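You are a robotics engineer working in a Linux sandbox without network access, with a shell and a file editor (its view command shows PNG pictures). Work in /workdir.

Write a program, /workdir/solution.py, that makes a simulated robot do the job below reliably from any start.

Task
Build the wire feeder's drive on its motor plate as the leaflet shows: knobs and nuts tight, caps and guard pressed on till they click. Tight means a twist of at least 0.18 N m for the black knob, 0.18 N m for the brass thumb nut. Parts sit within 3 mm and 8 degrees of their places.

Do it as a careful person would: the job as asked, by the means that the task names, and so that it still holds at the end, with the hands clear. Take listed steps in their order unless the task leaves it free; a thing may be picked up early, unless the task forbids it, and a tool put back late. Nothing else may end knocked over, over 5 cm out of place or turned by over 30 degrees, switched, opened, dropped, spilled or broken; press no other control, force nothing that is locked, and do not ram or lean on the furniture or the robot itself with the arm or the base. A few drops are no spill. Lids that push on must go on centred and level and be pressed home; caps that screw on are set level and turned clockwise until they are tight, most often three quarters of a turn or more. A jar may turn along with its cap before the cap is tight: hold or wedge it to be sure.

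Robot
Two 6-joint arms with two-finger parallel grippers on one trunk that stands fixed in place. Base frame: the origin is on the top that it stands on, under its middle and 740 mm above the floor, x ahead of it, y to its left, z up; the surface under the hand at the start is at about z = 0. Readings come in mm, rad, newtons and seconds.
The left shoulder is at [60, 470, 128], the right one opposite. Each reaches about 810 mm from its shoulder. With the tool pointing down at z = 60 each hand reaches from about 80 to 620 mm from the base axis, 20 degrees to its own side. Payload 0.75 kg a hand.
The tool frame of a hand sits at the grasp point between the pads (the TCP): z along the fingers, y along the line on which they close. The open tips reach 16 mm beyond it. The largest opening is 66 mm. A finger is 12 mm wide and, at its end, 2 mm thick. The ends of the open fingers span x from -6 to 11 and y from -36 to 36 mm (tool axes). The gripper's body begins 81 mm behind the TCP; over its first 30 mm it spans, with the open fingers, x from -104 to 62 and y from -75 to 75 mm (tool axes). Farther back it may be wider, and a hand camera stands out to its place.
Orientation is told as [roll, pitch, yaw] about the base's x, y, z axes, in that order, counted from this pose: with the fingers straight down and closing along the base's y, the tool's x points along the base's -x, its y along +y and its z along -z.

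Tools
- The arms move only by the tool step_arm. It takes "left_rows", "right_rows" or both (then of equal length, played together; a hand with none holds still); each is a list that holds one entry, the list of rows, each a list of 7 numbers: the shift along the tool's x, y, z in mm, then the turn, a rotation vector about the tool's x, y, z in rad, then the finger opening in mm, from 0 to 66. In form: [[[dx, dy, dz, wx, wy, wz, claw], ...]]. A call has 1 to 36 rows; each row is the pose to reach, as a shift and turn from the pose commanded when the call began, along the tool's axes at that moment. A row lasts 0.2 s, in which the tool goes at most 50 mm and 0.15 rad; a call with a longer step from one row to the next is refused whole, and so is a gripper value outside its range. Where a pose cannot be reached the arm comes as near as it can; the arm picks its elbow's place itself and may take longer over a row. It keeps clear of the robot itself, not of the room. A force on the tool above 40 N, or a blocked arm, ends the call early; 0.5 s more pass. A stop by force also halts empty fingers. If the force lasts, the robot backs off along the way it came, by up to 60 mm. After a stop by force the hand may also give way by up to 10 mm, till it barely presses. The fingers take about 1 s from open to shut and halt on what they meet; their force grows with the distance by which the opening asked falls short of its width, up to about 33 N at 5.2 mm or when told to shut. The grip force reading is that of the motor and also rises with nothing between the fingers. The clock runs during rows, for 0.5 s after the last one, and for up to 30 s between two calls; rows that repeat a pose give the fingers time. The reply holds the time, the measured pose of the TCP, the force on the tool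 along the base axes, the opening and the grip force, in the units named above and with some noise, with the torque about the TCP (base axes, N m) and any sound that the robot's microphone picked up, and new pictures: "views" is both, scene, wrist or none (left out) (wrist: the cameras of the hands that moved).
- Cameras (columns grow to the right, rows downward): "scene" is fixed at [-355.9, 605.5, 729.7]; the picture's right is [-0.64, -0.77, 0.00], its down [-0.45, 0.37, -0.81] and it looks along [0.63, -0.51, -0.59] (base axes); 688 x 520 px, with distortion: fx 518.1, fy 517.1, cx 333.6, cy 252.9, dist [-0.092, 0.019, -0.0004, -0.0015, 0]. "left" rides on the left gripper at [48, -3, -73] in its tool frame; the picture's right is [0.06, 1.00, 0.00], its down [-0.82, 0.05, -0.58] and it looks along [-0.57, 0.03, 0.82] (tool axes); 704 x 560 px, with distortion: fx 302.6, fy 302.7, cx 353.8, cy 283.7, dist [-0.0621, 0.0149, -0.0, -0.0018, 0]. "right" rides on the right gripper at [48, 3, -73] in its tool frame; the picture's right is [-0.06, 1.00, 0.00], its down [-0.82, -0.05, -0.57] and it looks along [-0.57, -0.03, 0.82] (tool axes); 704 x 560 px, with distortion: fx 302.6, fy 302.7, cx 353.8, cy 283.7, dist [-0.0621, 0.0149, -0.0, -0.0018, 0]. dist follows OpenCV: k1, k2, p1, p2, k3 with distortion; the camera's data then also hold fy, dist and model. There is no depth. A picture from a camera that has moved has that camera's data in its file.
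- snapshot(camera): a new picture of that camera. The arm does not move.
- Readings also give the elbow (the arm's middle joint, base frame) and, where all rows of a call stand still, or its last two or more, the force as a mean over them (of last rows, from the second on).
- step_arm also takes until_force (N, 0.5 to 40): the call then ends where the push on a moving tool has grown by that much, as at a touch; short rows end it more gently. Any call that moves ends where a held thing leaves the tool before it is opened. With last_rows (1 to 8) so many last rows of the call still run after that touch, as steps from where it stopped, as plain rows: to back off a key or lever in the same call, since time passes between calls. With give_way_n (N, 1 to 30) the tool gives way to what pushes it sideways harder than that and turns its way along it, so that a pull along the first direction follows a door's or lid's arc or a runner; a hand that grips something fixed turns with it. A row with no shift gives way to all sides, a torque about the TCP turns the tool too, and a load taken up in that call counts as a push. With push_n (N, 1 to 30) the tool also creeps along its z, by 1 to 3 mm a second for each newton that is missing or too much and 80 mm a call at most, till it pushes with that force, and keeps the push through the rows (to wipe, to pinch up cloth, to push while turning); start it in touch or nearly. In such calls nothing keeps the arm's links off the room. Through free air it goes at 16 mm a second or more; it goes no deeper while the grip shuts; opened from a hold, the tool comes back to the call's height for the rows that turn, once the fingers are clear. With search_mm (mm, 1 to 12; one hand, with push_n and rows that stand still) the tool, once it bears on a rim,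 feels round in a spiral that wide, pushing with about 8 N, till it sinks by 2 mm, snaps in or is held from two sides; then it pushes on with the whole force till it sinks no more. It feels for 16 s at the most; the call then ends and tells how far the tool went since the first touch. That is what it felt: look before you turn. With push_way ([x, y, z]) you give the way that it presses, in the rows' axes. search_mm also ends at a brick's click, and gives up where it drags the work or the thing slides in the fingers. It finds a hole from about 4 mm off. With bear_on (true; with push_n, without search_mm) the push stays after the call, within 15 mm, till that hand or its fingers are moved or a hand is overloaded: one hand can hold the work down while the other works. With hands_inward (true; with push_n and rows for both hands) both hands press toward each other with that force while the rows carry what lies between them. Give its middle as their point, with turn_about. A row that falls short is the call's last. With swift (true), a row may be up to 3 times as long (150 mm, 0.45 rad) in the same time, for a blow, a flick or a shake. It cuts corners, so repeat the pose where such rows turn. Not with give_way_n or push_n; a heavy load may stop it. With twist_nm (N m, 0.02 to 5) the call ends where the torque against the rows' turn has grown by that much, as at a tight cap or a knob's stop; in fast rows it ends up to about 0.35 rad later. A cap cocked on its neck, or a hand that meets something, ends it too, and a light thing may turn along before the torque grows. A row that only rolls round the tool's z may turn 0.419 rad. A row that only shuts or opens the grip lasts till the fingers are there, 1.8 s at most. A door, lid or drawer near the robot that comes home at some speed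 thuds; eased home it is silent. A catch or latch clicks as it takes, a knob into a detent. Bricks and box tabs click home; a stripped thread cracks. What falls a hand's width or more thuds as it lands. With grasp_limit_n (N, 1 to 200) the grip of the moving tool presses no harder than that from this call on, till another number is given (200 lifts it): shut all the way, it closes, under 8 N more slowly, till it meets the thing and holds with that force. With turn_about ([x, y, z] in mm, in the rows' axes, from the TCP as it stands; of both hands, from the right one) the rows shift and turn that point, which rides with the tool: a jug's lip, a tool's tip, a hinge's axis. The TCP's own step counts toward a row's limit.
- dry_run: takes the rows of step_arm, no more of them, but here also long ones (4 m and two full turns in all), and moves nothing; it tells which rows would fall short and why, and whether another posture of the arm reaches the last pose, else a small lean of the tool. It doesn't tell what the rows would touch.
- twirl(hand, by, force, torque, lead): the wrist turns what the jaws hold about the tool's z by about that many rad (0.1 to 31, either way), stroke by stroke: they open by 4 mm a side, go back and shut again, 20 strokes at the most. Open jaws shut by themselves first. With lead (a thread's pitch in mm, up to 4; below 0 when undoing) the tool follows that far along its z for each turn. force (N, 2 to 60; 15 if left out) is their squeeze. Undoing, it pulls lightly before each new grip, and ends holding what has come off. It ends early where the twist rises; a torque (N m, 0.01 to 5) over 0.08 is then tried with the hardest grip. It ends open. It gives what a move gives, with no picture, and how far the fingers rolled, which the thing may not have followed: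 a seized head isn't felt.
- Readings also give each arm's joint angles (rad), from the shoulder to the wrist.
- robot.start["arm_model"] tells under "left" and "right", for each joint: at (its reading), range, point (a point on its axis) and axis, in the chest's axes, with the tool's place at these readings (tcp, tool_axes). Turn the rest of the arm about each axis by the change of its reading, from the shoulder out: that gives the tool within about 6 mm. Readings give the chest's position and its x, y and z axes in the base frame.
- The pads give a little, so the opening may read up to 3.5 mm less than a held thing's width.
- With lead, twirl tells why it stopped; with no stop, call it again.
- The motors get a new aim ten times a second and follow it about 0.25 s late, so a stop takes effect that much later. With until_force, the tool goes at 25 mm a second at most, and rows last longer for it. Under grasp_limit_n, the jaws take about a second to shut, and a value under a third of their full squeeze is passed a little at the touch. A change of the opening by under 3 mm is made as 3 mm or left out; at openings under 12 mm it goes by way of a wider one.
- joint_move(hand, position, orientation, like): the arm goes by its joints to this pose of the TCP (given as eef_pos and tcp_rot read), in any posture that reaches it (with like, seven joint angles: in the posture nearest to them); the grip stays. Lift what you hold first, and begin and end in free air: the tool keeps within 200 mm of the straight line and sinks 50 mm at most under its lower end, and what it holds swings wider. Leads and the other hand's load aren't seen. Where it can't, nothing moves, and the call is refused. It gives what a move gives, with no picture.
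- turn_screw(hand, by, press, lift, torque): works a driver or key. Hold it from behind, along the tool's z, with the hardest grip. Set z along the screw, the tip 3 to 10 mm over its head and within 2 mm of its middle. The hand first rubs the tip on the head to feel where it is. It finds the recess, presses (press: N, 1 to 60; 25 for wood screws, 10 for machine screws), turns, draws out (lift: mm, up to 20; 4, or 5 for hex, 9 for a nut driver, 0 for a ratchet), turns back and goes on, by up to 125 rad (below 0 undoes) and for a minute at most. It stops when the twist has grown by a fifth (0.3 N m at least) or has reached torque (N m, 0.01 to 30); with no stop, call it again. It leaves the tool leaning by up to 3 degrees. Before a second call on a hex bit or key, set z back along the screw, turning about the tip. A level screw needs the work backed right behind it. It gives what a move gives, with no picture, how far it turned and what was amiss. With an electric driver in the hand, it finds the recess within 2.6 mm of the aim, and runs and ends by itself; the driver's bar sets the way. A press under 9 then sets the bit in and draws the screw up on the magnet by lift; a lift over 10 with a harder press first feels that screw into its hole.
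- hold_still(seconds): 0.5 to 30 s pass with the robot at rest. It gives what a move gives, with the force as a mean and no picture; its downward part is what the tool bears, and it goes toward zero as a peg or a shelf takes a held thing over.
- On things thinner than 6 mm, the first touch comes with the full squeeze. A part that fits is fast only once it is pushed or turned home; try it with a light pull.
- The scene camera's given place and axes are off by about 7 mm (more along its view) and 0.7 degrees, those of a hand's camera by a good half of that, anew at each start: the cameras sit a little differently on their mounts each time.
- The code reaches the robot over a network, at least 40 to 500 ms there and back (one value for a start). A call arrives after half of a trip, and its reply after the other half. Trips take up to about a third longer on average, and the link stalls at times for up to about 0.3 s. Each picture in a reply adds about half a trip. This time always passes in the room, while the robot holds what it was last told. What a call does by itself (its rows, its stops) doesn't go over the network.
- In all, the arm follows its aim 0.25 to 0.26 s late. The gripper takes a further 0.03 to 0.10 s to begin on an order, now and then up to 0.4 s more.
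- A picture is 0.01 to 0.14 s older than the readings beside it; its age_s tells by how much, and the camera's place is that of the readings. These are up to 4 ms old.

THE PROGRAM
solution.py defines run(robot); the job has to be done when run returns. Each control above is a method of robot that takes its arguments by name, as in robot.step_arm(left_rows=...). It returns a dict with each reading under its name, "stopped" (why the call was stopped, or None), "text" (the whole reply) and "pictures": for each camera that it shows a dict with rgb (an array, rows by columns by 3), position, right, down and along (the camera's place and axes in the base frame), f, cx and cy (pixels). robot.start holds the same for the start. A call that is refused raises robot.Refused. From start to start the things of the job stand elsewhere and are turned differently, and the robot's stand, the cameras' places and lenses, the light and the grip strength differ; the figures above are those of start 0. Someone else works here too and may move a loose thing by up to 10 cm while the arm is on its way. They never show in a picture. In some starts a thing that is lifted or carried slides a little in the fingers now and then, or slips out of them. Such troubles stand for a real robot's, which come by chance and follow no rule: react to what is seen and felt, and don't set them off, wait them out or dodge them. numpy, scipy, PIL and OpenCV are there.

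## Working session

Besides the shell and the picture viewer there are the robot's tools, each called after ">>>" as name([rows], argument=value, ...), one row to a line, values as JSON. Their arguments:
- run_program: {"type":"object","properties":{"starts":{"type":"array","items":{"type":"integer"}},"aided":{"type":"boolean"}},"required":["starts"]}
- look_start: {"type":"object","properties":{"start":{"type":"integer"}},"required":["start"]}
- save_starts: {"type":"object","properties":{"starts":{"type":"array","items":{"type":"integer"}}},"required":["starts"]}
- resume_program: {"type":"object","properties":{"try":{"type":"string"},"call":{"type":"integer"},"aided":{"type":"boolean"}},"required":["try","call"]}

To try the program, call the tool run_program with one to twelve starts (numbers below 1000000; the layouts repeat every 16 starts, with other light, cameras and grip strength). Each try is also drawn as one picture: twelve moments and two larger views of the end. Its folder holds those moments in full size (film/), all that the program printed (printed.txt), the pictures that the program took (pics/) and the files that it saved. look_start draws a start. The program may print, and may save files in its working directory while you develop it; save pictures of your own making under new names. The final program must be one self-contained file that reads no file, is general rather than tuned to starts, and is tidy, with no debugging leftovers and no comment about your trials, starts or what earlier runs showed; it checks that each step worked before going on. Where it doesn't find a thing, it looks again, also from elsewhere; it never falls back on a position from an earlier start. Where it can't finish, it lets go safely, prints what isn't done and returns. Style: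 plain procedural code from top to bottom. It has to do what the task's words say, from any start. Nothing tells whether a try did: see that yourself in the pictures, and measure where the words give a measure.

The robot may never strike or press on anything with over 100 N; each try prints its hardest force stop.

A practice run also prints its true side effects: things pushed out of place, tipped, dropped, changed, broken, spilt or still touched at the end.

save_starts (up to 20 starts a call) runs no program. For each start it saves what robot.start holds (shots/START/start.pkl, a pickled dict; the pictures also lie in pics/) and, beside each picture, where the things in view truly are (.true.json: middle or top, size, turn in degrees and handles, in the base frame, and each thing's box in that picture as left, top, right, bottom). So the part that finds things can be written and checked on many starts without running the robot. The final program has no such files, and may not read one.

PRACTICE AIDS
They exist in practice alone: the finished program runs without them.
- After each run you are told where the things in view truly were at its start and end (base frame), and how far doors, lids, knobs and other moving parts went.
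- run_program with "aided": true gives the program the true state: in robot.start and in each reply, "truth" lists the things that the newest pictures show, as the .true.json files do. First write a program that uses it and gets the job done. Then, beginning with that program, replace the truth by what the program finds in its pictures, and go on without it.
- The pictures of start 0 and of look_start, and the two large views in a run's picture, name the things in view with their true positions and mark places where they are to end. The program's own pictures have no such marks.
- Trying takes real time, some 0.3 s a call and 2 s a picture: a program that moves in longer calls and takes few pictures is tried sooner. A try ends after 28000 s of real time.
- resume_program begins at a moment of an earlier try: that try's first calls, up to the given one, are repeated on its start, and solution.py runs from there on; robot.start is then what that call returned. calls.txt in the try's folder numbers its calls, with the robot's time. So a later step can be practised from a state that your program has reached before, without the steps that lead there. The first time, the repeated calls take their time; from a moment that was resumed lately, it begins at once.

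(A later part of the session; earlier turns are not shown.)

```bash
cd /workdir; cat src/50_calibrate.py src/55_find.py
```

```text
# ---------------------------------------------------------------- finding the plate, and the arms' flaws from it

def see_fingers(view):
    """The tool's pose in the camera's frame as the fingers show it, and how surely; None if they don't show well."""
    end, *roots = finger_solids()
    shape = make_shape(both_fingers([end], view["width"]), hidden=both_fingers(roots, view["width"]), spacing=1.0)
    guess = inverse(view["hand"]["mount"])
    start, _ = shift_shape(view, shape, guess, lattice(12, 12, 12, 1.5), blur=3.0)
    start, _ = shift_shape(view, shape, start, lattice(1.5, 1.5, 1.5, 0.5), blur=1.5)
    place, support, told = fit_shape(view, shape, guess, [5, 5, 5, .006, .006, .006], (4, 3, 2, 1.5, 1.5), (), start)
    return (place, told) if support > 0.6 else None


def whitener(told, noise):
    """Scales a pose's error to standard deviations, given what a picture told and what the arm adds."""
    spread = np.linalg.inv(told + 1e-3 * np.diag(1 / np.square(noise))) + np.diag(np.square(noise))
    return np.linalg.cholesky(np.linalg.inv(spread)).T


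def note_sighting(job, view, plate=None):
    """Keeps what this view shows of the fingers and of the plate (its pose in the camera's frame, and how surely)."""
    sighting = dict(hand=view["hand"], joints=view["joints"])
    fingers = see_fingers(view)
    if fingers:
        job["sightings"].append(dict(sighting, of="fingers", place=fingers[0],
                                     scale=whitener(fingers[1], [.2, .2, .2, .01, .01, .01])))
    if plate:
        job["sightings"].append(dict(sighting, of="plate", place=plate[0],
                                     scale=whitener(plate[1], [.6, .6, .6, .004, .004, .003])))


def calibrate(job):
    """Fits both arms' flaws and the plate's place to all the sightings."""
    hands, count = job["hands"], len(FLAW_DOUBT)

    def misfits(values):
        flaws = dict(zip(hands, values[3:].reshape(2, count) * FLAW_DOUBT))
        plate = job["plate"] @ flat(10 * values[0], 10 * values[1], 0, 0.05 * values[2])
        rows = [0.01 * values[:3], values[3:]]
        for sighting in job["sightings"]:
            own = flaws[sighting["hand"]["name"]]
            if sighting["of"] == "plate":
                expected = inverse(camera_of(sighting, own)) @ plate
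            else:
                expected = inverse(camera_seat(sighting["hand"], own))
            rows.append(sighting["scale"] @ twist_of(inverse(sighting["place"]) @ expected))
        return np.concatenate(rows)

    values = np.r_[0, 0, 0, np.concatenate([hand["flaws"] / FLAW_DOUBT for hand in hands.values()])]
    values = least_squares(misfits, values, max_nfev=6).x
    values = least_squares(misfits, values, loss="cauchy", f_scale=2.5, max_nfev=6).x
    job["plate"] = job["plate"] @ flat(10 * values[0], 10 * values[1], 0, 0.05 * values[2])
    for hand, flaws in zip(hands.values(), values[3:].reshape(2, count) * FLAW_DOUBT):
        hand["flaws"] = flaws


def fit_plate(view, guess, span):
    """Fits the bare plate, which lies up to span mm from the guess (camera frame)."""
    blockers = fingers_in(view, 2.5)
    start, _ = shift_shape(view, PLATE, guess, lattice(span, span, span / 2, 3.0), blockers, blur=3.0)
    return fit_shape(view, PLATE, start, [30, 30, 30, .08, .08, .08], (14, 12, 10, 8, 6, 4, 3, 2, 1.5, 1.5), blockers)


def spot_plate(view):
    """The middle of the largest grey patch of the plate's size, and the fit of the plate to it if that holds."""
    camera, free = camera_of(view), ~hidden_pixels(view, fingers_in(view, 4.0))
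    light, red, blue = np.moveaxis(tints(view, free), 2, 0)
    grey = free & (blue - red > 0.11) & (blue - red < 0.7) & (blue > 0.05) & (np.abs(light) < 0.55)
    grey = cv2.morphologyEx(grey.astype(np.uint8), cv2.MORPH_OPEN, np.ones((7, 7), np.uint8))
    hint = None
    for patch in patches(grey, 1500)[:3]:
        points = on_level(view, camera, patch[::5], PLATE_HEIGHT)
        middle, size, angle = cv2.minAreaRect(points[:, :2].astype(np.float32))
        if max(size) > 270 or min(size) > 170:
            continue
        hint = np.r_[middle, PLATE_HEIGHT] if hint is None else hint
        if max(size) > 160 and min(size) > 95:
            yaw = np.radians(angle + (90 if size[0] > size[1] else 0))
            fits = [fit_plate(view, inverse(camera) @ flat(*middle, PLATE_HEIGHT, yaw + half), 12) for half in (0, np.pi)]
            place, support, told = max(fits, key=lambda fit: fit[1])
            if support > 0.45:
                return hint, (place, told)
    return hint, None


def plate_poses(hand, middle):
    """Tool poses in reach that show the plate's middle from many sides."""
    bearing = np.arctan2(*(middle - hand["shoulder"])[1::-1])
    poses = []
    for distance, yaw, pitch, roll in ((290, 0, -0.15, 0), (200, 0, -0.1, 0), (210, 0.8, -0.1, 0.3), (210, -0.8, -0.1, -0.3),
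                                       (200, -1.7, 0.1, -0.1), (330, 0, -0.65, 0), (190, 0, -0.5, 0),
                                       (240, 0.3, -0.3, -0.4), (200, 1.6, 0.1, 0.15)):
        for outward in np.arange(0, 0.65, 0.1):
            attitude = flat(0, 0, 0, bearing) @ pose(rotation=(0, -outward, 0)) @ upright(0, 0, 0, yaw, pitch, roll)
            tool = aiming(hand, middle, distance, attitude, row=125)
            if joint_room(hand, tool) > 0.05 and tool[2, 3] > 140:
                poses.append(tool)
                break
    return poses


def stow(hand):
    """Lifts the hand and takes it to its own side."""
    here = tool_now(hand)
    if here[2, 3] < 170:
        go(hand, raised(here, 170 - here[2, 3]))
    return go(hand, upright(330, 450 * hand["side"], 200))


def find_plate(job, hand):
    """Looks over the table from several places till the plate shows whole."""
    for x, y in ((260, 60), (380, 100), (150, 130), (300, 300), (450, 300), (150, 300)):
        tool = upright(x, y * hand["side"], 270, 0, -0.1, -0.25 * hand["side"])
        for _ in range(3):
            go(hand, tool, rest=1)
            view = look(hand)
            hint, fit = spot_plate(view)
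            if fit:
                seen = camera_of(view) @ fit[0]
                job["plate"] = flat(*seen[:2, 3], PLATE_HEIGHT, yaw_of(seen))
                note_sighting(job, view, fit)
                calibrate(job)
                return True
            poses = [] if hint is None else plate_poses(hand, hint)
            if not poses:
                break
            tool = poses[0]
    return False


def learn_arm(job, hand):
    """Views the plate from many sides and learns from that where the tool truly is. True if that worked."""
    good = 0
    for tool in plate_poses(hand, job["plate"][:3, 3]):
        go(hand, tool, rest=2)
        view = look(hand)
        place, support, told = fit_plate(view, inverse(camera_of(view)) @ job["plate"], 12 if good > 1 else 45)
        if support > 0.4:
            good += 1
            note_sighting(job, view, (place, told))
            if good <= 2:
                calibrate(job)
    calibrate(job)
    return good >= 4


# ---------------------------------------------------------------- finding the leaflet and the loose parts

def fixtures(job):
    """All that stands on the table but the loose parts, as (shape, pose)."""
    things = [(MAST, np.eye(4)), (PLATE, job["plate"])]
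    things += [(STAND, flat(*hand["shoulder"][:2])) for hand in job["hands"].values()]
    things += [(part["kind"]["shape"], job["plate"] @ part["place"]) for part in job["mounted"]]
    return things + ([] if job["leaflet"] is None else [(LEAFLET, job["leaflet"])])


def limbs(job, looker):
    """The arms as they stand, but for the hand that looks, as (shape, pose)."""
    things = []
    for hand in job["hands"].values():
        joints, tool = joints_now(hand), tool_now(hand)
        upper = pose(hand["shoulder"]) @ hinge(2, joints[0]) @ hinge(1, joints[1])
        things += [(LIMB, upper), (LIMB, upper @ hinge(1, 0, UPPER_ARM) @ hinge(1, joints[2]) @ pose((0, 0, -45)))]
        if hand is not looker:
            things += [(PALM, tool), *((FINGER, place) for place in finger_places(tool, OPEN))]
    return things


def study(job, view):
    """Adds to the view which pixels show the open table, and their colours."""
    view["camera"] = camera_of(view)
    back = inverse(view["camera"])
    view["blockers"] = fingers_in(view, 2.0) + [(shape, back @ place, 2.5) for shape, place in
                                                fixtures(job) + (view.get("limbs") or limbs(job, view["hand"]))]
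    view["free"] = ~hidden_pixels(view, view["blockers"])
    view["shares"] = colour_shares(view, view["free"])
    return view


def spot_leaflet(views):
    """The pose behind the plate at which the leaflet agrees best with all these views, or None."""
    def fit(view, place, reaches):
        seen = inverse(camera_of(view)) @ place
        seen, support, _ = fit_shape(view, LEAFLET, seen, [10, 10, 2, .005, .005, .03], reaches, fingers_in(view, 3.0))
        return flat(*(camera_of(view) @ seen)[:2, 3], 0, yaw_of(camera_of(view) @ seen)), support

    places = []
    for view in sorted(views, key=lambda view: -camera_of(view)[0, 2])[:2]:
        camera = camera_of(view)
        for y in np.arange(-240, 241, 80):
            tries = [shift_shape(view, LEAFLET, inverse(camera) @ flat(540, y, 0, yaw), lattice(90, 42, 0, 6),
                                 fingers_in(view, 3.0), 3.0) for yaw in np.arange(-0.3, 0.31, 0.03)]
            places.append(fit(view, camera @ max(tries, key=lambda found: found[1])[0], (6, 4, 3, 2))[0])
    supports = [sorted(fit(view, place, (6, 4, 2))[1] for view in views) for place in places]
    best = np.argmax(np.sum(supports, 1))
    return places[best] if supports[best][-1] > 0.45 else None


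def silhouette(view, kind, place):
    """Pixels spread over the part (camera frame) and over a ring round it, with the colour due there or 'ring'."""
    coats = sorted(kind["solids"], key=lambda solid: -np.linalg.norm(carry(place, solid[0].mean(0))))
    coats += kind["coats"] if inverse(place)[2, 3] > kind["height"] else ()
    outlines = [pixels(view, carry(place, corners)) for corners, _ in coats]
    spots = np.vstack(outlines)
    step = np.sqrt(np.prod(np.ptp(spots, axis=0)) / 900)
    corner = spots.min(0) - 5 * step
    canvas = np.zeros((np.ptp(spots, axis=0)[::-1] / step + 11).astype(int), np.uint8)
    names = ["ring", *dict.fromkeys(colour for _, colour in coats)]
    for outline, (_, colour) in zip(outlines, coats):
        hull = cv2.convexHull(np.round(16 * (outline - corner) / step).astype(np.int32))
        cv2.fillConvexPoly(canvas, hull, names.index(colour), shift=4)
    gap = cv2.distanceTransform((canvas == 0).astype(np.uint8), cv2.DIST_L2, 3)
    masks = [(gap > 0.9) & (gap < 4.1)] + [canvas == number for number in range(1, len(names))]
    return {name: corner + step * np.argwhere(mask)[::2, ::-1] for name, mask in zip(names, masks)}


def match_colours(view, kind, place, shifts):
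    """The part's pose after the best of these shifts (base frame), how well its colours agree, and its share in view."""
    back = inverse(view["camera"])
    spots, middle = silhouette(view, kind, back @ place), carry(place, kind["middle"])
    moves = pixels(view, carry(back, middle + shifts)) - pixels(view, carry(back, middle))

    def total(image, name):
        return cv2.remap(image, *np.float32(spots[name] + moves[:, None]).transpose(2, 0, 1), cv2.INTER_NEAREST).sum(1)

    colours = [name for name in spots if name != "ring" and len(spots[name])]
    agree = sum(total(view["shares"][name], name) for name in colours)
    shown = sum(total(view["free"].view(np.uint8), name) for name in colours)
    spill = total(view["shares"]["any"], "ring")
    area = sum(len(spots[name]) for name in colours)
    scores = agree / (0.8 * shown + 0.2 * area + 1.5 * spill)
    best = scores.argmax()
    return pose(shifts[best]) @ place, scores[best], shown[best] / area


def colour_peaks(view, kind):
    """The places on the table round which the picture shows much of this kind's colours."""
    grid = np.stack(np.meshgrid(np.arange(-120, 720, 4.0), np.arange(-680, 680, 4.0), 0.0), -1)[:, :, 0]
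    seen = carry(inverse(view["camera"]), grid + (0, 0, kind["middle"][2]))
    spots = pixels(view, seen)
    near = in_frame(view, spots, 0) & (seen[..., 2] > 0.45 * np.linalg.norm(seen, axis=2))
    near &= np.linalg.norm(seen, axis=2) < 3 * view["camera"][2, 3]
    share = np.max([view["shares"][colour] for _, colour in (kind["solids"][0], *kind["coats"])], 0)
    heap = cv2.GaussianBlur(sample(cv2.blur(share, (3, 3)), spots) * near, (0, 0), kind["size"] / 16)
    wide = cv2.GaussianBlur(heap, (0, 0), kind["size"] / 6)
    peaks = grid[(heap == cv2.dilate(heap, np.ones((5, 5)))) & (heap > 0.12) & (heap > 1.5 * wide)]
    return peaks[(peaks[:, 0] < 675) & (np.abs(peaks[:, 1]) < 630)]


def fit_loose(view, kind, place):
    """Fits a part that rests on the table to the edges; gives a record of it with the merit of the fit."""
    back = inverse(view["camera"])
    scale = view["f"] / np.linalg.norm(carry(back, place[:3, 3]))
    reaches = np.maximum(np.array([2.5, 2.0, 1.2, 0.8, 0.6]) * scale, 1.5)
    doubt = [4, 4, 1.5, .008, .008, 0.15 if kind["period"] else 0.001]
    seen, support, _ = fit_shape(view, kind["shape"], back @ place, doubt, reaches, view["blockers"])
    place, colour, shown = match_colours(view, kind, view["camera"] @ seen, np.zeros((1, 3)))
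    return dict(kind=kind, place=place, merit=colour * (0.4 + support), colour=colour, support=support, shown=shown,
                clarity=shown ** 3 * scale)


def spot_parts(view, kinds=KINDS):
    """The loose parts of these kinds that the view shows."""
    found = []
    for kind in kinds:
        shifts = lattice(0.3 * kind["size"], 0.3 * kind["size"], 0, kind["size"] / 30)
        for peak in colour_peaks(view, kind):
            yaws = np.arange(0, kind["period"], np.radians(10)) if kind["period"] else [0.0]
            tries = [match_colours(view, kind, flat(*peak, yaw) @ pose(-kind["middle"] * (1, 1, 0)), shifts) for yaw in yaws]
            tries.sort(key=lambda entry: -entry[1])
            other_way = [entry for entry in tries if abs(yaw_of(inverse(tries[0][0]) @ entry[0])) > 2]
            for place, colour, shown in tries[:1] + other_way[:kind["period"] > 4]:
                if colour > 0.4 and shown > 0.4:
                    found.append(fit_loose(view, kind, place))
    parts = []
    for part in sorted(found, key=lambda part: -part["merit"]):
        if part["merit"] > 0.4 and part["shown"] > 0.55 and not any(same_spot(part, other) for other in parts):
            parts.append(part)
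    return parts


def middle_of(part):
    return carry(part["place"], part["kind"]["middle"])


def same_spot(part, other):
    """Whether two records claim the same room on the table."""
    offset = middle_of(part) - middle_of(other)
    return any((np.abs(offset @ one["place"][:3, :3]) < one["kind"]["half"] + 4)[:2].all() for one in (part, other))


def take_stock(job, view):
    """Brings the list of loose parts up to date with this view. Returns the parts that it shows."""
    found = spot_parts(study(job, view))
    kept = []
    for part in job["loose"]:
        rivals = [other for other in found if same_spot(part, other)]
        seen = carry(inverse(view["camera"]), middle_of(part))
        if rivals:
            if part["clarity"] > 1.5 * max(other["clarity"] for other in rivals):
                kept.append(part)
        elif not in_frame(view, pixels(view, seen)) or not 0 < seen[2] < np.linalg.norm(seen) < 420:
            kept.append(part)
        else:
            _, colour, shown = match_colours(view, part["kind"], part["place"], lattice(8, 8, 0, 2))
            if shown < 0.9 or (colour > 0.4 and view["f"] / np.linalg.norm(seen) < part["clarity"]):
                kept.append(part)
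    job["loose"] = kept + [part for part in found if not any(same_spot(part, other) for other in kept)]
    return found


def survey_views(job, stations):
    """Pictures of the table by each hand from these (x, y, z, yaw, pitch) on its own side."""
    views = []
    for hand in job["hands"].values():
        for x, y, z, yaw, pitch in stations:
            travel(job, hand, upright(x, y * hand["side"], z, yaw * hand["side"], pitch))
            views.append(look(hand))
            views[-1]["limbs"] = limbs(job, hand)
        park(job, hand)
    return views
```

```bash
cd /workdir; cat src/60_handle.py src/62_stock.py src/65_pick.py
```

```text
# ---------------------------------------------------------------- moving among the things

def obstacles(job, but=None):
    return fixtures(job) + [(part["kind"]["shape"], part["place"]) for part in job["loose"] if part is not but]


def hand_bodies(tool, width, held=None):
    """The hand and what it holds, as (shape, pose)."""
    bodies = [(PALM, tool), *((FINGER, place) for place in finger_places(tool, width))]
    return bodies + ([(held["kind"]["shape"], tool @ held["place"])] if held else [])


def travel(job, hand, goal, rest=0):
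    """Takes the hand up, over everything that stands in the way, and down to this pose."""
    here, things = tool_now(hand), obstacles(job)
    width = hand["held"]["kind"]["width"] if hand["held"] else hand["claw"]

    def legs(stations, speed):
        ends = [joints_within(hand, tool) for tool in stations]
        return [arc(hand, start, end, speed) for start, end in zip(ends, ends[1:]) if np.abs(end - start).max() > 0.002]

    def room(stations):
        gap = 20.0
        for joints in sum(legs(stations, 30.0), [joints_within(hand, stations[0])]):
            gap = clearance(hand_bodies(tool_at(hand, joints, hand["flaws"]), width, hand["held"]), things, gap)
        return gap

    best = None
    for height in np.arange(max(85, min(here[2, 3], goal[2, 3])), 330, 15):
        start, end = (raised(tool, max(0, height - tool[2, 3])) for tool in (here, goal))
        detour = pose((290, 270 * hand["side"], height), end[:3, :3])
        for stations in ([start, end], [start, detour, end]):
            gap = room(stations)
            if best is None or gap > best[0] + 0.5:
                best = gap, stations
        if best[0] > 19:
            break
    return play(hand, [joints for leg in legs([here, *best[1], goal], 42.0) for joints in leg + leg[-1:]], rest)


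def back_off(hand, distance):
    return glide(hand, drawn_back(tool_now(hand), distance), 7.0, rest=0)


def park(job, hand):
    hand["claw"] = hand["claw"] if hand["held"] else OPEN
    home = upright(330, 450 * hand["side"], 200)
    return np.linalg.norm(tool_now(hand)[:3, 3] - home[:3, 3]) < 30 or travel(job, hand, home)


def grasp_on(kind, yaw, pitch=0.0, roll=0.0):
    """The tool's pose in the part's frame, with the fingertips at its grip."""
    return pose(kind["grip"]) @ upright(0, 0, 0, yaw, pitch, roll) @ pose((-kind["bite"], 0, -16))


def grasp_yaws(kind):
    return np.radians(np.arange(0, 360, 10)) if kind["closing"] is None else kind["closing"] + np.array([0, np.pi])


def ease(hand, tool):
    """How comfortably the arm takes this pose and one a little above it; below 0 it can't."""
    return min(joint_room(hand, tool), joint_room(hand, raised(tool, 40)) + 0.05)


def rate(hand, tool, width, things, wanted):
    """How good a grasping pose is: room for the fingers first, then comfort. None if it is out of the question."""
    comfort = ease(hand, tool)
    if comfort < 0.08:
        return None
    gap = clearance(hand_bodies(tool, width), things, wanted)
    return None if gap < -3 else gap - wanted + min(comfort, 0.5) - 0.15 * abs(joints_for(hand, tool)[5])


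# ---------------------------------------------------------------- keeping track of the loose parts

def clear_way(job, hand):
    """Gets the other hand out of this one's way."""
    for other in job["hands"].values():
        if other is not hand:
            park(job, other)


def strike(job, part):
    job["loose"] = [other for other in job["loose"] if other is not part]


def look_at(job, target, distance=170.0):
    """Takes stock from a picture of this spot, from a side that hasn't been tried. Returns the parts that it shows."""
    things, options = obstacles(job), []
    for hand in job["hands"].values():
        for yaw in np.radians(np.arange(0, 360, 30)):
            for pitch in (0.0, -0.3, -0.6, 0.25):
                tool = aiming(hand, target, distance, upright(0, 0, 0, yaw, pitch), row=170)
                rating = None if hand["held"] or tool[2, 3] < 70 else rate(hand, tool, OPEN, things, 15.0)
                if rating is None:
                    continue
                camera = tool @ camera_seat(hand, hand["flaws"])
                back = inverse(camera)
                hidden = blocked(carry(back, target + circle(25, 0, corners=8)),
                                 [(shape, back @ place, 2.0) for shape, place in fixtures(job)]).mean()
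                known = sum(max(0, 1 - np.linalg.norm(camera[:3, 3] - eye) / 150) for eye in job["viewpoints"])
                way = np.linalg.norm(tool[:3, 3] - tool_now(hand)[:3, 3]) / 1000
                options.append((rating - 4 * hidden - known - way - 0.8 * abs(pitch + 0.1), hand, tool))
    if not options:
        return []
    _, hand, tool = max(options, key=lambda option: option[0])
    clear_way(job, hand)
    hand["claw"] = OPEN
    travel(job, hand, tool, rest=1)
    view = look(hand)
    job["viewpoints"].append(camera_of(view)[:3, 3])
    found = take_stock(job, view)
    say('look_at', hand['name'], target, [(p['kind']['name'], middle_of(p)[:2].round().tolist(), round(p['merit'], 2)) for p in found if np.linalg.norm(middle_of(p) - target) < 60])  # dev
    return found


def surplus(job, kind):
    """How many more parts of this kind are on record than the leaflet calls for."""
    held = [hand["held"] for hand in job["hands"].values() if hand["held"]]
    return (sum(part["kind"] is kind for part in job["loose"] + job["mounted"] + held)
            - sum(seat["kind"] is kind for step in leaflet_steps() for seat in step))


def clear_doubts(job):
    """Looks closely at each record that is weak, or of a kind that was counted too often."""
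    for _ in range(14):
        missing = any(surplus(job, kind) < 0 for kind in KINDS)
        doubtful = [part for part in job["loose"] if not part.get("checked") and
                    (surplus(job, part["kind"]) > 0 or part["merit"] < (0.75 if missing else 0.5))]
        if not doubtful:
            return
        part = min(doubtful, key=lambda part: part["merit"])
        part["clarity"] = 0.0
        found = look_at(job, middle_of(part))
        strike(job, part)
        for other in found:
            other["checked"] = other["clarity"] > 1.2 or same_spot(part, other)


# ---------------------------------------------------------------- picking a part up and putting it down

def pick_options(job, hand, part, leans=((0, 0),)):
    """The (rating, grasp) with which this hand can take the part, best first."""
    kind, things = part["kind"], obstacles(job, but=part)
    options = []
    for yaw in grasp_yaws(kind):
        for pitch, roll in leans:
            grasp = grasp_on(kind, yaw, pitch, roll)
            rating = rate(hand, part["place"] @ grasp, kind["width"] + 10, things, 7.0)
            if rating is not None:
                options.append((rating - abs(pitch) - 3 * abs(roll), grasp))
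    return sorted(options, key=lambda option: -option[0])


def nearest_twin(place, kind, like):
    """The pose that looks the same as place and is turned most nearly as like."""
    yaw = yaw_of(inverse(place) @ like)
    return place @ flat(0, 0, 0, yaw - wrap(yaw, kind["period"]) if kind["period"] else yaw)


def gripped(kind, place):
    """How a part at this pose (tool frame) lies once the fingers have shut on it."""
    grip, across = carry(place, kind["grip"]), place[1, :3] * (1, 1, 0)
    if kind["closing"] is not None:
        across = across * (np.abs(across) == np.abs(across).max())
    rotation = place[:3, :3] @ turn(np.cross(unit(across), place[1, :3]))
    return pose(grip * (1, 0, 1), rotation) @ pose(-kind["grip"])


def holding(hand):
    """Whether the part is still between the fingers; if not, it is struck from the hand."""
    if hand["held"] and read(hand, "width") < hand["held"]["kind"]["width"] - 5:
        say('LOST', hand['held']['kind']['name'], tool_now(hand)[:3, 3])  # dev
        hand["lost_at"], hand["held"] = tool_now(hand)[:3, 3], None
    return hand["held"] is not None


def widest_opening(kind, tool, things):
    """An opening round the part that keeps the fingers off its neighbours."""
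    return next((kind["width"] + spare for spare in (18, 14, 10)
                 if clearance(hand_bodies(tool, kind["width"] + spare), things, 5) > 4), kind["width"] + 7)


def close_on(job, hand, kind, place, grasp):
    """Lowers the open fingers round the part, checks by eye that they stand right, and shuts them."""
    tool = place @ grasp
    above = drawn_back(tool, kind["height"] - kind["grip"][2] + 8)
    if not (glide(hand, above, 10.0) and settle(hand, above, 2.0, 2) and glide(hand, tool, 5.0, until_force=10.0)):
        return False
    for _ in range(4):
        seen = fit_loose(study(job, look(hand)), kind, place)
        place = seen["place"]
        miss = (inverse(tool_now(hand)) @ place @ grasp)[:3, 3]
        say('  at grip', miss, seen['merit'], seen['support'])  # dev
        if seen["merit"] < 0.3:
            return False
        if (np.abs(miss) < (2.0, 3.0, 2.6)).all():
            width = set_claw(hand, 0, grasp_limit_n=200)
            say('  width', width, kind['width'])  # dev
            if abs(width + 1.5 - kind["width"]) < 3.5:
                hand["held"] = dict(kind=kind, place=gripped(kind, inverse(tool_now(hand)) @ place))
            return hand["held"] is not None
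        if not settle(hand, levelled(place) @ grasp, 1.2, 3):
            break
    return False


def pick(job, hand, part, grasp):
    """Looks at the part from near by and takes it. False if it wasn't as expected or the fingers missed it."""
    kind, tool = part["kind"], part["place"] @ grasp
    hand["claw"] = opening = widest_opening(kind, tool, obstacles(job, but=part))
    above = drawn_back(tool, kind["height"] - kind["grip"][2] + 45)
    if not travel(job, hand, above, rest=1):
        return False
    part["clarity"] = 0.0
    again = [other for other in take_stock(job, look(hand)) if other["kind"] is kind and same_spot(part, other)]
    say('pick', kind['name'], hand['name'], middle_of(part), [(middle_of(p), round(p['merit'], 2)) for p in again])  # dev
    strike(job, part)
    if not again:
        return False
    place = levelled(nearest_twin(again[0]["place"], kind, part["place"]))
    if kind["keyed"] and abs(yaw_of(inverse(part["place"]) @ place)) > 0.3:
        return False
    if clearance(hand_bodies(place @ grasp, opening), obstacles(job, but=again[0]), 1) < -2:
        return False
    if close_on(job, hand, kind, place, grasp):
        strike(job, again[0])
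        return True
    set_claw(hand, opening)
    back_off(hand, 40)
    return False


def see_held(view):
    """Fits the held part in the picture and notes how it lies in the hand. Returns the fit's support."""
    hand, tips = view["hand"], pose((0, 0, 16))
    held, blockers = hand["held"], fingers_in(view)
    shape = join_shapes([(held["kind"]["shape"], inverse(tips) @ held["place"])])
    guess = inverse(camera_seat(hand, hand["flaws"])) @ tips
    doubt = [1.0, 0.25, 1.0, 0.008, 0.03, 0.03 if held["kind"]["period"] else 0.004]
    slid, _ = max((shift_shape(view, shape, guess @ pose(rotation=(0, pitch, 0)), lattice(6, 0, 9, 0.75), blockers)
                   for pitch in np.arange(-0.4, 0.41, 0.08)), key=lambda found: found[1])
    fits = [fit_shape(view, shape, start, doubt, (3, 2, 1.5, 1.5), blockers) for start in (guess, slid)]
    place, support, _ = fits[int(fits[1][1] > fits[0][1] + 0.08)]
    say('  held', *[(twist_of(inverse(guess) @ f[0]) * (1, 1, 1, 57.3, 57.3, 57.3)).round(1).tolist() + [round(f[1], 2)] for f in fits], 'SLID' * int(fits[1][1] > fits[0][1] + 0.08))  # dev
    held["place"] = tips @ inverse(guess) @ place @ inverse(tips) @ held["place"]
    return support
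```

```bash
cd /workdir; cat src/70_seat.py src/72_fasten.py src/75_plan.py dev/main5.py dev/harness.py
```

```text
# ---------------------------------------------------------------- putting a part in its place on the plate

def assembly(job, but=None):
    """The plate with the parts on it, as (shape, pose in the plate's frame)."""
    return [(PLATE, np.eye(4))] + [(part["kind"]["shape"], part["place"]) for part in job["mounted"] if part is not but]


def see_plate(job, view, blockers):
    """The plate's pose as this view shows it, and the fit's support."""
    shape, camera = join_shapes(assembly(job)), camera_of(view)
    guess = inverse(camera) @ job["plate"]
    start, _ = shift_shape(view, shape, guess, lattice(4, 4, 2, 1.0), blockers)
    place, support, _ = fit_shape(view, shape, guess, [2, 2, 1.5, .008, .008, .008], (4, 3, 2, 1.5, 1.5), blockers, start)
    say('  plate', twist_of(inverse(guess) @ place) * (1, 1, 1, 57.3, 57.3, 57.3), support)  # dev
    return camera @ place, support


def seat_options(job, hand, seat, grasp):
    """The (rating, pose on the plate) with which this hand can bring a part so held to its seat, best first."""
    kind, things = seat["kind"], fixtures(job)
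    options = []
    for yaw in np.arange(0, 2 * np.pi - 0.01, kind["period"] if kind["keyed"] else np.radians(10)):
        place = seat["place"] @ flat(0, 0, 0, yaw)
        rating = rate(hand, job["plate"] @ place @ grasp, kind["width"] + 6, things, 5.0)
        if rating is not None:
            options.append((rating, place))
    return sorted(options, key=lambda option: -option[0])


def hover_height(job, hand, place):
    """How far over its seat the held part has room on all sides."""
    things, held = assembly(job), hand["held"]
    for height in np.arange(6, 70, 2.0):
        tool = raised(place, height) @ inverse(held["place"])
        if clearance(hand_bodies(tool, held["kind"]["width"], held), things, 4) > 3.5:
            break
    return height + 3


def sight_seat(job, hand, place):
    """From one picture: the tool's pose with the held part on its seat, and how far the part is from there."""
    view, held = look(hand), hand["held"]
    see_held(view)
    seen = inverse(camera_seat(hand, hand["flaws"])) @ held["place"]
    plate, _ = see_plate(job, view, fingers_in(view, 1.5) + [(held["kind"]["shape"], seen, 1.5)])
    offset = inverse(plate @ place) @ tool_now(hand) @ held["place"]
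    say('  offset', twist_of(offset) * (1, 1, 1, 57.3, 57.3, 57.3))  # dev
    if not held["kind"]["keyed"]:
        place, offset = place @ flat(0, 0, 0, yaw_of(offset)), flat(0, 0, 0, -yaw_of(offset)) @ offset
    return plate @ place @ inverse(held["place"]), offset


def touch_down(hand, tool, force=7.0):
    """Lowers the hand straight to this pose's height and a little past it, till it bears on something."""
    here = tool_now(hand)
    glide(hand, raised(here, tool[2, 3] - here[2, 3] - 4), 3.0, rest=2, until_force=force)
    say('  down', tool_now(hand)[:3, 3] - tool[:3, 3], read(hand, 'contact_force'))  # dev
    return tool_now(hand)[2, 3] - tool[2, 3]


def insert(job, hand, place):
    """Brings the held part onto its seat, as far as it goes without turning or pressing. Returns the tool's pose
    with the part all the way home, or None."""
    held = hand["held"]
    kind, height = held["kind"], hover_height(job, hand, place)
    tool = job["plate"] @ place @ inverse(held["place"])
    if not (travel(job, hand, raised(tool, height + 14)) and glide(hand, raised(tool, height + 2), 5.0)):
        return None
    for _ in range(4):
        tool, _ = sight_seat(job, hand, place)
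        if not (settle(hand, raised(tool, height), 0.55, 6, carry(held["place"], kind["ends"])) and holding(hand)):
            return None
        say('  lined', tool_now(hand)[:3, 3] - tool[:3, 3])  # dev
        if touch_down(hand, tool) > kind["start"] + 1.2 and holding(hand):
            send(hand, still(3), push_n=10.0, search_mm=3.0)
            say('  felt', tool_now(hand)[:3, 3] - tool[:3, 3], read(hand, 'contact_force'))  # dev
        if not holding(hand):
            return None
        tool, offset = sight_seat(job, hand, place)
        misses = carry(offset, kind["ends"]) - kind["ends"]
        if misses[:, 2].max() < kind["start"] + 2.0 and np.abs(misses[:, :2]).max() < 2.2:
            return tool
        if not glide(hand, raised(tool_now(hand), height + 4 - offset[2, 3]), 5.0):
            return None
    return None


def let_go(job, hand):
    """Opens the fingers as far as there is room, and draws them back."""
    kind, hand["held"] = hand["held"]["kind"], None
    set_claw(hand, widest_opening(kind, tool_now(hand), obstacles(job)))
    back_off(hand, 40)


def inspect(job, hand, part):
    """Looks at a part on the plate. Returns its pose in the plate's frame and the fit's support."""
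    view, kind = look(hand), part["kind"]
    others = dict(job, mounted=[other for other in job["mounted"] if other is not part])
    back = inverse(camera_of(view))
    plate, _ = see_plate(others, view, fingers_in(view, 1.5) + [(kind["shape"], back @ job["plate"] @ part["place"], 3.0)])
    blockers = fingers_in(view, 1.5) + [(join_shapes(assembly(others)), back @ plate, -0.7)]
    guess = back @ plate @ part["place"]
    yaws = np.arange(0, kind["period"], 0.15) if kind["period"] and not kind["keyed"] else [0]
    doubt, fits = [0.4, 0.4, 1.0, 0.02, 0.02, 0.05 if kind["period"] else 0.001], []
    for heights in (lattice(0, 0, 1, 0.5), lattice(0, 0, 12, 0.5) + (0, 0, 13)):
        start, _ = max((shift_shape(view, kind["shape"], guess @ flat(0, 0, 0, yaw), heights, blockers) for yaw in yaws),
                       key=lambda found: found[1])
        fits.append(fit_shape(view, kind["shape"], start, doubt, (4, 3, 2, 1.5, 1.5), blockers))
    place, support, _ = fits[int(fits[1][1] > fits[0][1] + 0.08)]
    say('  inspect', kind['name'], *[(twist_of(inverse(guess) @ f[0]) * (1, 1, 1, 57.3, 57.3, 57.3)).round(1).tolist() + [round(f[1], 2)] for f in fits])  # dev
    return inverse(back @ plate) @ place, support


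# ---------------------------------------------------------------- screwing on and pressing home

LEAD = 1.25 / (2 * np.pi)
ROLL_END = 2.8
TIGHT = 0.3


def roll(hand, angle, step, **options):
    """Sets the claw, then rolls the wrist (clockwise above 0). Returns whether it ran through, and how far it rolled."""
    before = joints_now(hand)[5]
    angles = np.linspace(0, angle, 2 + int(abs(angle) / step))
    free = send(hand, np.outer(angles, (0, 0, 0, 0, 0, 1)), **options)
    say('  roll', angle, joints_now(hand)[5] - before, tool_now(hand)[:3, 3], read(hand, 'width'), read(hand, 'moment'), read(hand, 'contact_force'))  # dev
    return free, joints_now(hand)[5] - before


def new_grip(hand, kind, place):
    """Opens, rolls the wrist back, and brings the fingers to their grip on the part at this pose."""
    hand["claw"] = kind["width"] + 12
    roll(hand, -ROLL_END - joints_now(hand)[5], 0.41)
    yaw = yaw_of(inverse(place) @ tool_now(hand) @ DOWN)
    settle(hand, place @ grasp_on(kind, yaw), 1.5, 3)
    hand["claw"] = 0.0


def screw_on(hand, tool):
    """Turns the held part, which stands on its thread, till it is tight; tool is the pose with the part home."""
    kind, home = hand["held"]["kind"], tool @ hand["held"]["place"]
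    left = tool_now(hand)[2, 3] - tool[2, 3]
    start = dict(push_n=4.0)
    for _ in range(14):
        free, turned = roll(hand, ROLL_END - joints_now(hand)[5], 0.41, twist_nm=0.12, grasp_limit_n=15, **start)
        start = {}
        left -= LEAD * turned
        if not holding(hand):
            return False
        if not free or left < -2:
            if ROLL_END - joints_now(hand)[5] < 1.5:
                new_grip(hand, kind, raised(home, max(left, 0)))
            free, turned = roll(hand, 1.4, 0.07, twist_nm=TIGHT, grasp_limit_n=200)
            left -= LEAD * turned
            if not free:
                return "twist" in hand["reading"]["stopped"] or "torque" in hand["reading"]["stopped"]
        new_grip(hand, kind, raised(home, max(left, 0)))
    return False


def press_home(hand, tool):
    """Presses the held part down till it clicks."""
    hand["heard"] = ""
    for force in (24.0, 30.0):
        send(hand, still(10), push_n=force)
        say('  press', tool_now(hand)[:3, 3] - tool[:3, 3], read(hand, 'contact_force'), hand['heard'])  # dev
        if "snap" in hand["heard"]:
            return True
    return False


# ---------------------------------------------------------------- choosing the hand and the grasp

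GOOD_ENOUGH = -4.5
LEANS = [[(0, 0)], [(pitch, roll) for pitch in (-0.2, 0, 0.2) for roll in (-0.1, 0, 0.1)],
         [(pitch, roll) for pitch in (-0.65, -0.4, 0.4, 0.65) for roll in (-0.1, 0, 0.1)]]


def ways_to_seat(job, seat):
    """All (rating, hand, grasp, pose on the plate) for this seat; for a round part the grasp's yaw is of no account."""
    kind, ways = seat["kind"], []
    for hand in job["hands"].values():
        for yaw in grasp_yaws(kind) if kind["keyed"] else [0.0]:
            grasp = grasp_on(kind, yaw)
            ways += [(rating, hand, grasp, place) for rating, place in seat_options(job, hand, seat, grasp)[:1]]
    best = max((way[0] for way in ways), default=0)
    return [way for way in ways if way[0] > best - 1.5]


def plan_direct(job, part, ways):
    """The best (rating, hand, grasp, pose on the plate) that takes the part from the table to its seat, or None."""
    plans = []
    for rating, hand, grasp, place in ways:
        if part["kind"]["keyed"]:
            first = rate(hand, part["place"] @ grasp, part["kind"]["width"] + 10, obstacles(job, but=part), 7.0)
            plans += [] if first is None else [(rating + first, hand, grasp, place)]
        else:
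            plans += [(rating + first, hand, other, place @ grasp @ inverse(other))
                      for first, other in pick_options(job, hand, part)[:1]]
    best = max(plans, key=lambda plan: plan[0], default=None)
    return best if best and best[0] > max(way[0] for way in ways) + GOOD_ENOUGH else None


def free_spots(job, kind, hands, but=None):
    """Places on the table with room for such a part that all these hands reach, best first."""
    spots = lattice(200, 440, 0, 20) + (280, 0, 0)
    reach = np.array([np.linalg.norm((spots - hand["shoulder"])[:, :2], axis=1) for hand in hands])
    within = (reach.max(0) < 570) & (reach.min(0) > 250)
    spots, reach = spots[within], reach.max(0)[within]
    room = np.full(len(spots), kind["size"] / 2 + 35)
    for shape, place in obstacles(job, but):
        points = carry(inverse(place), spots + (0, 0, 4))
        for body in shape["bodies"]:
            if carry(place, body["corners"])[:, 2].min() < 45:
                under = np.c_[points[:, :2], np.clip(points[:, 2], *np.sort(body["corners"][:, 2])[[0, -1]])]
                room = np.minimum(room, (under @ body["planes"][:, :3].T + body["planes"][:, 3]).max(1))
    merit = room - 0.15 * np.maximum(reach, 480) - 0.01 * np.linalg.norm(spots - job["plate"][:3, 3], axis=1)
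    return spots[np.argsort(-merit)]


def plan_shift(job, part, ways):
    """A (hand, grasp, pose on the table) that brings the part to where it can be taken to its seat, or None."""
    kind = part["kind"]
    for leans in LEANS:
        picks = [(rating, hand, grasp) for hand in job["hands"].values()
                 for rating, grasp in pick_options(job, hand, part, leans)[:1]]
        if picks and max(pick[0] for pick in picks) > GOOD_ENOUGH:
            break
    if not picks:
        return None
    _, hand, grasp = max(picks, key=lambda pick: pick[0])
    things, plans = obstacles(job, but=part), []
    others = dict(job, loose=[other for other in job["loose"] if other is not part])
    for spot in free_spots(job, kind, [hand, max(ways, key=lambda way: way[0])[1]], part)[:40:2]:
        for yaw in np.radians(np.arange(0, 360, 30)):
            place = flat(*spot, yaw) @ pose(-kind["middle"] * (1, 1, 0))
            rating = rate(hand, place @ grasp, kind["width"] + 10, things, 12.0)
            if rating is not None:
                plans.append((rating + clearance([(kind["shape"], place)], things, 15.0) - 15, place))
        if sum(rating > 0 for rating, _ in plans) > 10:
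            break
    for _, place in sorted(plans, key=lambda plan: -plan[0])[:25]:
        if plan_direct(others, dict(part, place=place), ways):
            return hand, grasp, place
    return None


def put_down(job, hand, place):
    """Sets the held part down on the table at this pose."""
    held = hand["held"]
    if not travel(job, hand, raised(place, 22) @ inverse(held["place"])):
        return False
    see_held(look(hand))
    tool = place @ inverse(held["place"])
    if not settle(hand, raised(tool, 14), 3.0, 2):
        return False
    touch_down(hand, raised(tool, -5), 5.0)
    if not holding(hand):
        return False
    place = tool_now(hand) @ held["place"]
    let_go(job, hand)
    job["loose"].append(dict(kind=held["kind"], place=flat(*place[:2, 3], 0, yaw_of(place)), merit=1.0, clarity=0.0))
    return True

STATIONS = ((260, 60, 270, 0, -0.75), (380, 290, 300, 0, -0.25), (260, 300, 310, 0, 0), (100, 270, 310, 0, 0.12))
def prepare(robot):
    job = dict(hands={name: new_hand(robot, name) for name in ("left", "right")}, sightings=[], plate=np.eye(4), loose=[], mounted=[], leaflet=None, viewpoints=[])
    left, right = job["hands"].values()
    for hand in (left, right):
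        note_sighting(job, view_of(hand, robot.start["pictures"][hand["name"]]))
    calibrate(job)
    stow(left); stow(right)
    if not find_plate(job, right):
        print('no plate'); return
    for hand in (right, left):
        say('learn', learn_arm(job, hand)); stow(hand)
    views = survey_views(job, STATIONS)
    job["leaflet"] = spot_leaflet(views)
    for view in views: take_stock(job, view)
    say(twist_of(job['plate']), [sum(p['kind'] is k for p in job['loose']) for k in KINDS])
    return job


def fetch(job, seat):
    kind = seat['kind']
    for attempt in range(10):
        if not any(p['kind'] is kind for p in job['loose']):
            spots = [h.pop('lost_at') * (1, 1, 0) for h in job['hands'].values() if 'lost_at' in h] or [job['last']]
            look_at(job, spots[0], 260); job['last'] = spots[0]
            if attempt > 3: return None, None
            continue
        ways = ways_to_seat(job, seat)
        parts = sorted((p for p in job['loose'] if p['kind'] is kind), key=lambda p: -p['merit'])
        parts = sorted(parts[:len(parts) - max(0, surplus(job, kind))], key=lambda p: -seat['side'] * p['place'][1, 3])
        plans = [(plan, p) for p in parts for plan in [plan_direct(job, p, ways)] if plan]
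        if plans:
            (rating, hand, grasp, place), part = plans[0]; spot = None
            say('direct', hand['name'], rating, max(w[0] for w in ways))
        else:
            part = parts[0]; hand, grasp, spot = plan_shift(job, part, ways)
            say('shift', hand['name'], twist_of(spot))
        clear_way(job, hand); job['last'] = middle_of(part)
        if pick(job, hand, part, grasp):
            if spot is None: return hand, place
            put_down(job, hand, spot); holding(hand)
    return None, None


def run(robot):
    job = restore(robot, STATE) if 'STATE' in globals() else prepare(robot)
    clear_doubts(job)
    say([surplus(job, k) for k in KINDS])
    dump(job)
    seats = sum(leaflet_steps(), [])
    for seat in seats[len(job['mounted']):]:
        kind = seat['kind']
        if kind in (PRESSURE_ROLL, CAP):
            arm = next(p for p in job['mounted'] if p['kind'] is ARM and p['side'] == seat['side'])
            seat['place'] = flat(*carry(arm['place'], (ARM_LENGTH, 0, 0))[:2], seat['place'][2, 3])
        for attempt in range(3):
            hand, place = fetch(job, seat)
            if hand is None: return print('no part', kind['name'])
            tool = insert(job, hand, place)
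            if holding(hand): break
        if tool is None: return print('not inserted', kind['name'])
        if kind in (KNOB, NUT): say('tight', screw_on(hand, tool))
        if kind in (CAP, GUARD): say('pressed', press_home(hand, tool))
        let_go(job, hand)
        part = dict(seat); job['mounted'].append(part)
        seen, support = inspect(job, hand, part)
        if kind['period']: part['place'] = flat(*seat['place'][:3, 3], yaw_of(seen))
        if kind is NUT:
            arm = next(p for p in job['mounted'] if p['kind'] is ARM and p['side'] == seat['side'])
            seen, support = inspect(job, hand, arm); arm['place'] = flat(*arm['place'][:3, 3], yaw_of(seen))
        dump(job)
    for hand in job['hands'].values(): park(job, hand)


# ---- development harness (not part of the final program)
import pickle as _pickle, time as _time, traceback as _tb, types as _types
_LOG, _NOTES, _SAID = [], [], []
def note(*a, **k):
    _NOTES.append((len(_LOG), a, k))
def say(*a):
    _SAID.append(' '.join(map(str, ['[%d]' % (len(_LOG) - 1 + globals().get('OFFSET', 0)), *[np.round(x, 2) if isinstance(x, (float, np.ndarray, np.floating)) else x for x in a]])).replace('np.float64', '').replace('array', ''))
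def _strip(r):
    r = dict(r)
    if r.get('pictures'): r['pictures'] = {h: {k: (cv2.imencode('.png', v)[1] if k == 'rgb' else v) for k, v in p.items()} for h, p in r['pictures'].items()}
    return r
_run = run
def run(robot):
    np.set_printoptions(suppress=True, precision=2, linewidth=200)
    proxy = _types.SimpleNamespace(start=robot.start, Refused=robot.Refused)
    _LOG.append(('start', {}, _strip(robot.start)))
    def wrapped(name):
        def call(**kw):
            r = getattr(robot, name)(**kw)
            _LOG.append((name, kw, _strip(r)))
            if r.get('stopped'): say('STOPPED', name, str(r['stopped'])[:150].replace('the force on the tool changed by as much as was asked', 'touch').split('; the commanded')[0])
            more = [l[:250] for l in r['text'].split('\n') if not l.startswith(('left_', 'right_', 'chest', 't:')) and 'joints allow' not in l and l.strip()]
            more = [l for l in more if l[:100] != str(r.get('stopped'))[:100]]
            if more: say('TEXT', more)
            return r
        return call
    for name in ('step_arm', 'snapshot', 'dry_run', 'twirl', 'hold_still', 'joint_move'):
        setattr(proxy, name, wrapped(name))
    t0 = _time.process_time()
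    try:
        _run(proxy)
    except Exception:
        print(_tb.format_exc()[-1500:])
    print('cpu', round(_time.process_time() - t0))
    open('said.txt', 'w').write('\n'.join(_SAID) + '\n')
    _pickle.dump((_LOG, _NOTES), open('log.pkl', 'wb'))
def _plain(job):
    def part(p): return dict(p, kind=p['kind']['name'])
    return dict(plate=job['plate'], leaflet=job['leaflet'], loose=[part(p) for p in job['loose']], mounted=[part(p) for p in job['mounted']],
                hands={n: dict(flaws=h['flaws'], mount=h['mount'], claw=h['claw'], held=h['held'] and part(h['held'])) for n, h in job['hands'].items()})
def dump(job):
    note('state', _plain(job))
def restore(robot, state):
    note('offset', OFFSET)
    by = {k['name']: k for k in KINDS}
    def part(p): return dict(p, kind=by[p['kind']])
    hands = {}
    for n, h in state['hands'].items():
        side = 1 if n == 'left' else -1
        hands[n] = dict(h, robot=robot, name=n, side=side, reading=robot.start, backed=np.zeros(6), heard='', shoulder=np.array([60.0, 470.0 * side, 128.0]), held=h['held'] and part(h['held']))
    return dict(hands=hands, sightings=[], viewpoints=[], plate=state['plate'], leaflet=state['leaflet'], loose=[part(p) for p in state['loose']], mounted=[part(p) for p in state['mounted']])
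```

```bash
cd /workdir; cat dev/show.py dev/tr.py; ls runs; awk -F'[][]' '$2>=258' runs/019_start2/said.txt | cut -c1-220 | head -70
```

```text
from core import *
LOG,N=load(sys.argv[1]); calls=list(map(int,sys.argv[2].split(',')))
box=list(map(int,sys.argv[3].split(','))) if len(sys.argv)>3 else (0,0,704,560); s=float(sys.argv[4]) if len(sys.argv)>4 else 1
ims=[up(pic(LOG,N,c)[box[1]:box[3],box[0]:box[2]],s) for c in calls]
mont(ims,max(1,min(len(ims),2100//ims[0].shape[1])),'/workdir/pics/t.png',calls)
from core import *
LOG,N=load(sys.argv[1]); off=offset_of(N); h=sys.argv[2]
S=[a[1] for n,a,k in N if a[0]=='state'][0]
hand=dict(S['hands'][h],name=h,shoulder=np.array([60,470*(1 if h=='left' else -1),128.]))
for c in range(int(sys.argv[3]),int(sys.argv[4])+1):
    name,kw,r=LOG[c-off]; hand['reading']=r
    rows=kw.get(h+'_rows',[[]])[0]
    print(c,name[:4],len(rows),np.array(rows[-1]) if rows else '',{k:v for k,v in kw.items() if 'rows' not in k},'->',tool_now(hand)[:3,3],read(hand,'width'),read(hand,'contact_force'),r['t'],str(r['stopped'] or '')[:20],r.get('heard',''))
002_start1
003_start1
004_start3
005_start3
006_start3
006_start6
007_start0
007_start11
007_start5
007_start8
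008_start0
008_start11
008_start14
008_start25
008_start3
008_start7
009_start3
010_start3
011_start3
012_start3
013_start0
014_start0
015_start0
016_start0
017_start3
018_start0
018_start3
018_start5
019_start2
[258]   plate [ 0.16  0.13 -0.55  0.18 -0.05 -0.1 ] 0.6
[258]   inspect yellow drive roll [0.3, 0.8, 1.0, -0.5, 0.0, -0.0, (0.73)] [0.3, 0.7, 1.3, -0.5, 0.0, 0.0, (0.72)]
[258] direct right 0.98 0.49
[260] pick black knob right [ 147.87 -189.8    14.24] [(([ 147.95, -189.36,   15.87]), (1.12))]
[263]   at grip [1.18 0.05 1.28] 1.07 0.77
[264]   width 26.1 25.4
[267]   held [-0.1, 0.2, 0.4, 0.0, -0.5, -0.0, (0.6)] [-0.2, 0.1, 0.7, 0.0, -0.4, -0.1, (0.59)] 
[267]   plate [ 0.66  0.65  0.01 -0.47  0.43 -0.22] 0.6
[267]   offset [ 0.18 -0.21 22.32  0.84 -0.53  0.09]
[268]   lined [-0.23 -0.31 18.65]
[269] STOPPED step_arm stopped in row 6 (right hand): touch
[269]   down [-1.2  -1.5   9.12] [-0.2, -0.4, -1.2]
[270]   held [0.0, 0.1, 0.0, -0.0, 1.1, -0.1, (0.52)] [-0.0, -0.0, -0.0, 0.2, 10.1, 0.4, (0.63)] SLID
[270]   plate [ 0.6   0.86  0.09 -0.39  0.51 -0.09] 0.61
[270]   offset [-2.09 -5.55  9.91 -9.87  3.32 -0.23]
[272]   held [-0.2, 0.1, 0.2, -0.0, -0.8, -0.0, (0.46)] [0.3, 0.1, -0.4, -0.0, -12.2, 0.0, (0.67)] SLID
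[272]   plate [ 0.53  0.65  0.11 -0.53  0.45 -0.28] 0.6
[272]   offset [-1.08 -0.77 29.31  2.28 -0.62 -0.19]
[276]   lined [-0.37 -0.26 19.33]
[277] STOPPED step_arm stopped in row 6 (right hand): touch
[277]   down [-0.42 -0.24 12.13] [-0.5, -0.4, -1.5]
[278] TEXT ['the right tool went since the first touch: [-1.9, -2.8, -1.4]']
[278]   felt [-1.91 -2.86  8.62] [6.3, 4.9, 8.2]
[279]   held [0.2, -0.1, -0.0, 0.0, 2.2, -0.1, (0.44)] [0.6, -0.1, -3.2, 0.0, 4.4, 0.0, (0.5)] 
[279]   plate [ 0.56  0.58  0.01 -0.35  0.38 -0.09] 0.62
[279]   offset [-1.77 -4.45  8.77 -3.12  0.99 -0.68]
[281]   held [-0.2, -0.0, -0.3, 0.0, -0.0, -0.3, (0.15)] [-4.0, -0.1, 3.9, 0.0, 4.0, -0.1, (0.53)] SLID
[281]   plate [ 0.69  0.63  0.05 -0.48  0.43 -0.1 ] 0.63
[281]   offset [-1.87 -5.04  9.76 -7.79  2.52 -0.25]
[283] STOPPED step_arm stopped in row 5 (right hand): the held thing left the tool
[283] LOST black knob [240.14 -64.44 151.72]
[283] shift left [120.   -20.     0.     0.     0.     0.52]
[286] pick black knob left [496.05 150.84  12.91] [(([495.  , 151.61,  16.16]), (0.93))]
[291]   at grip [ 1.73 -0.38  4.1 ] 0.99 0.83
[294]   at grip [0.64 0.45 0.01] 1.01 0.85
[295]   width 25.9 25.4
[297]   held [0.4, 0.1, 0.0, -0.1, -0.7, -0.1, (0.77)] [0.3, 0.1, 0.2, -0.1, -0.5, -0.2, (0.77)] 
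[300] STOPPED step_arm stopped in row 7 (left hand): touch
[300]   down [-0.44  0.78  6.8 ] [-0.1, 1.1, 0.2]
[302] direct right 0.98 0.49
[305] pick black knob right [119.6  -19.02  14.  ] [(([118.92, -20.16,  16.71]), (1.18))]
[308]   at grip [ 0.07 -0.52 -0.39] 1.02 0.73
[309]   width 24.8 25.4
[312]   held [-0.0, 0.2, -0.1, -0.1, -1.0, -0.2, (0.6)] [-0.0, 0.2, -0.1, -0.1, -1.0, -0.2, (0.6)] 
[312]   plate [ 0.84  0.79  0.33 -0.36  0.28 -0.36] 0.52
[312]   offset [-19.27  13.3   30.91   3.12  -0.61   2.71]
[314] STOPPED step_arm stopped in row 3 (right hand): the arm was blocked
[314] TEXT ['stops so far: 1']
```

```bash
cd /workdir/dev; python3 show.py 019_start2 267,270,272,279,281 2>&1 | tail -5
```

```text
(no output)
```

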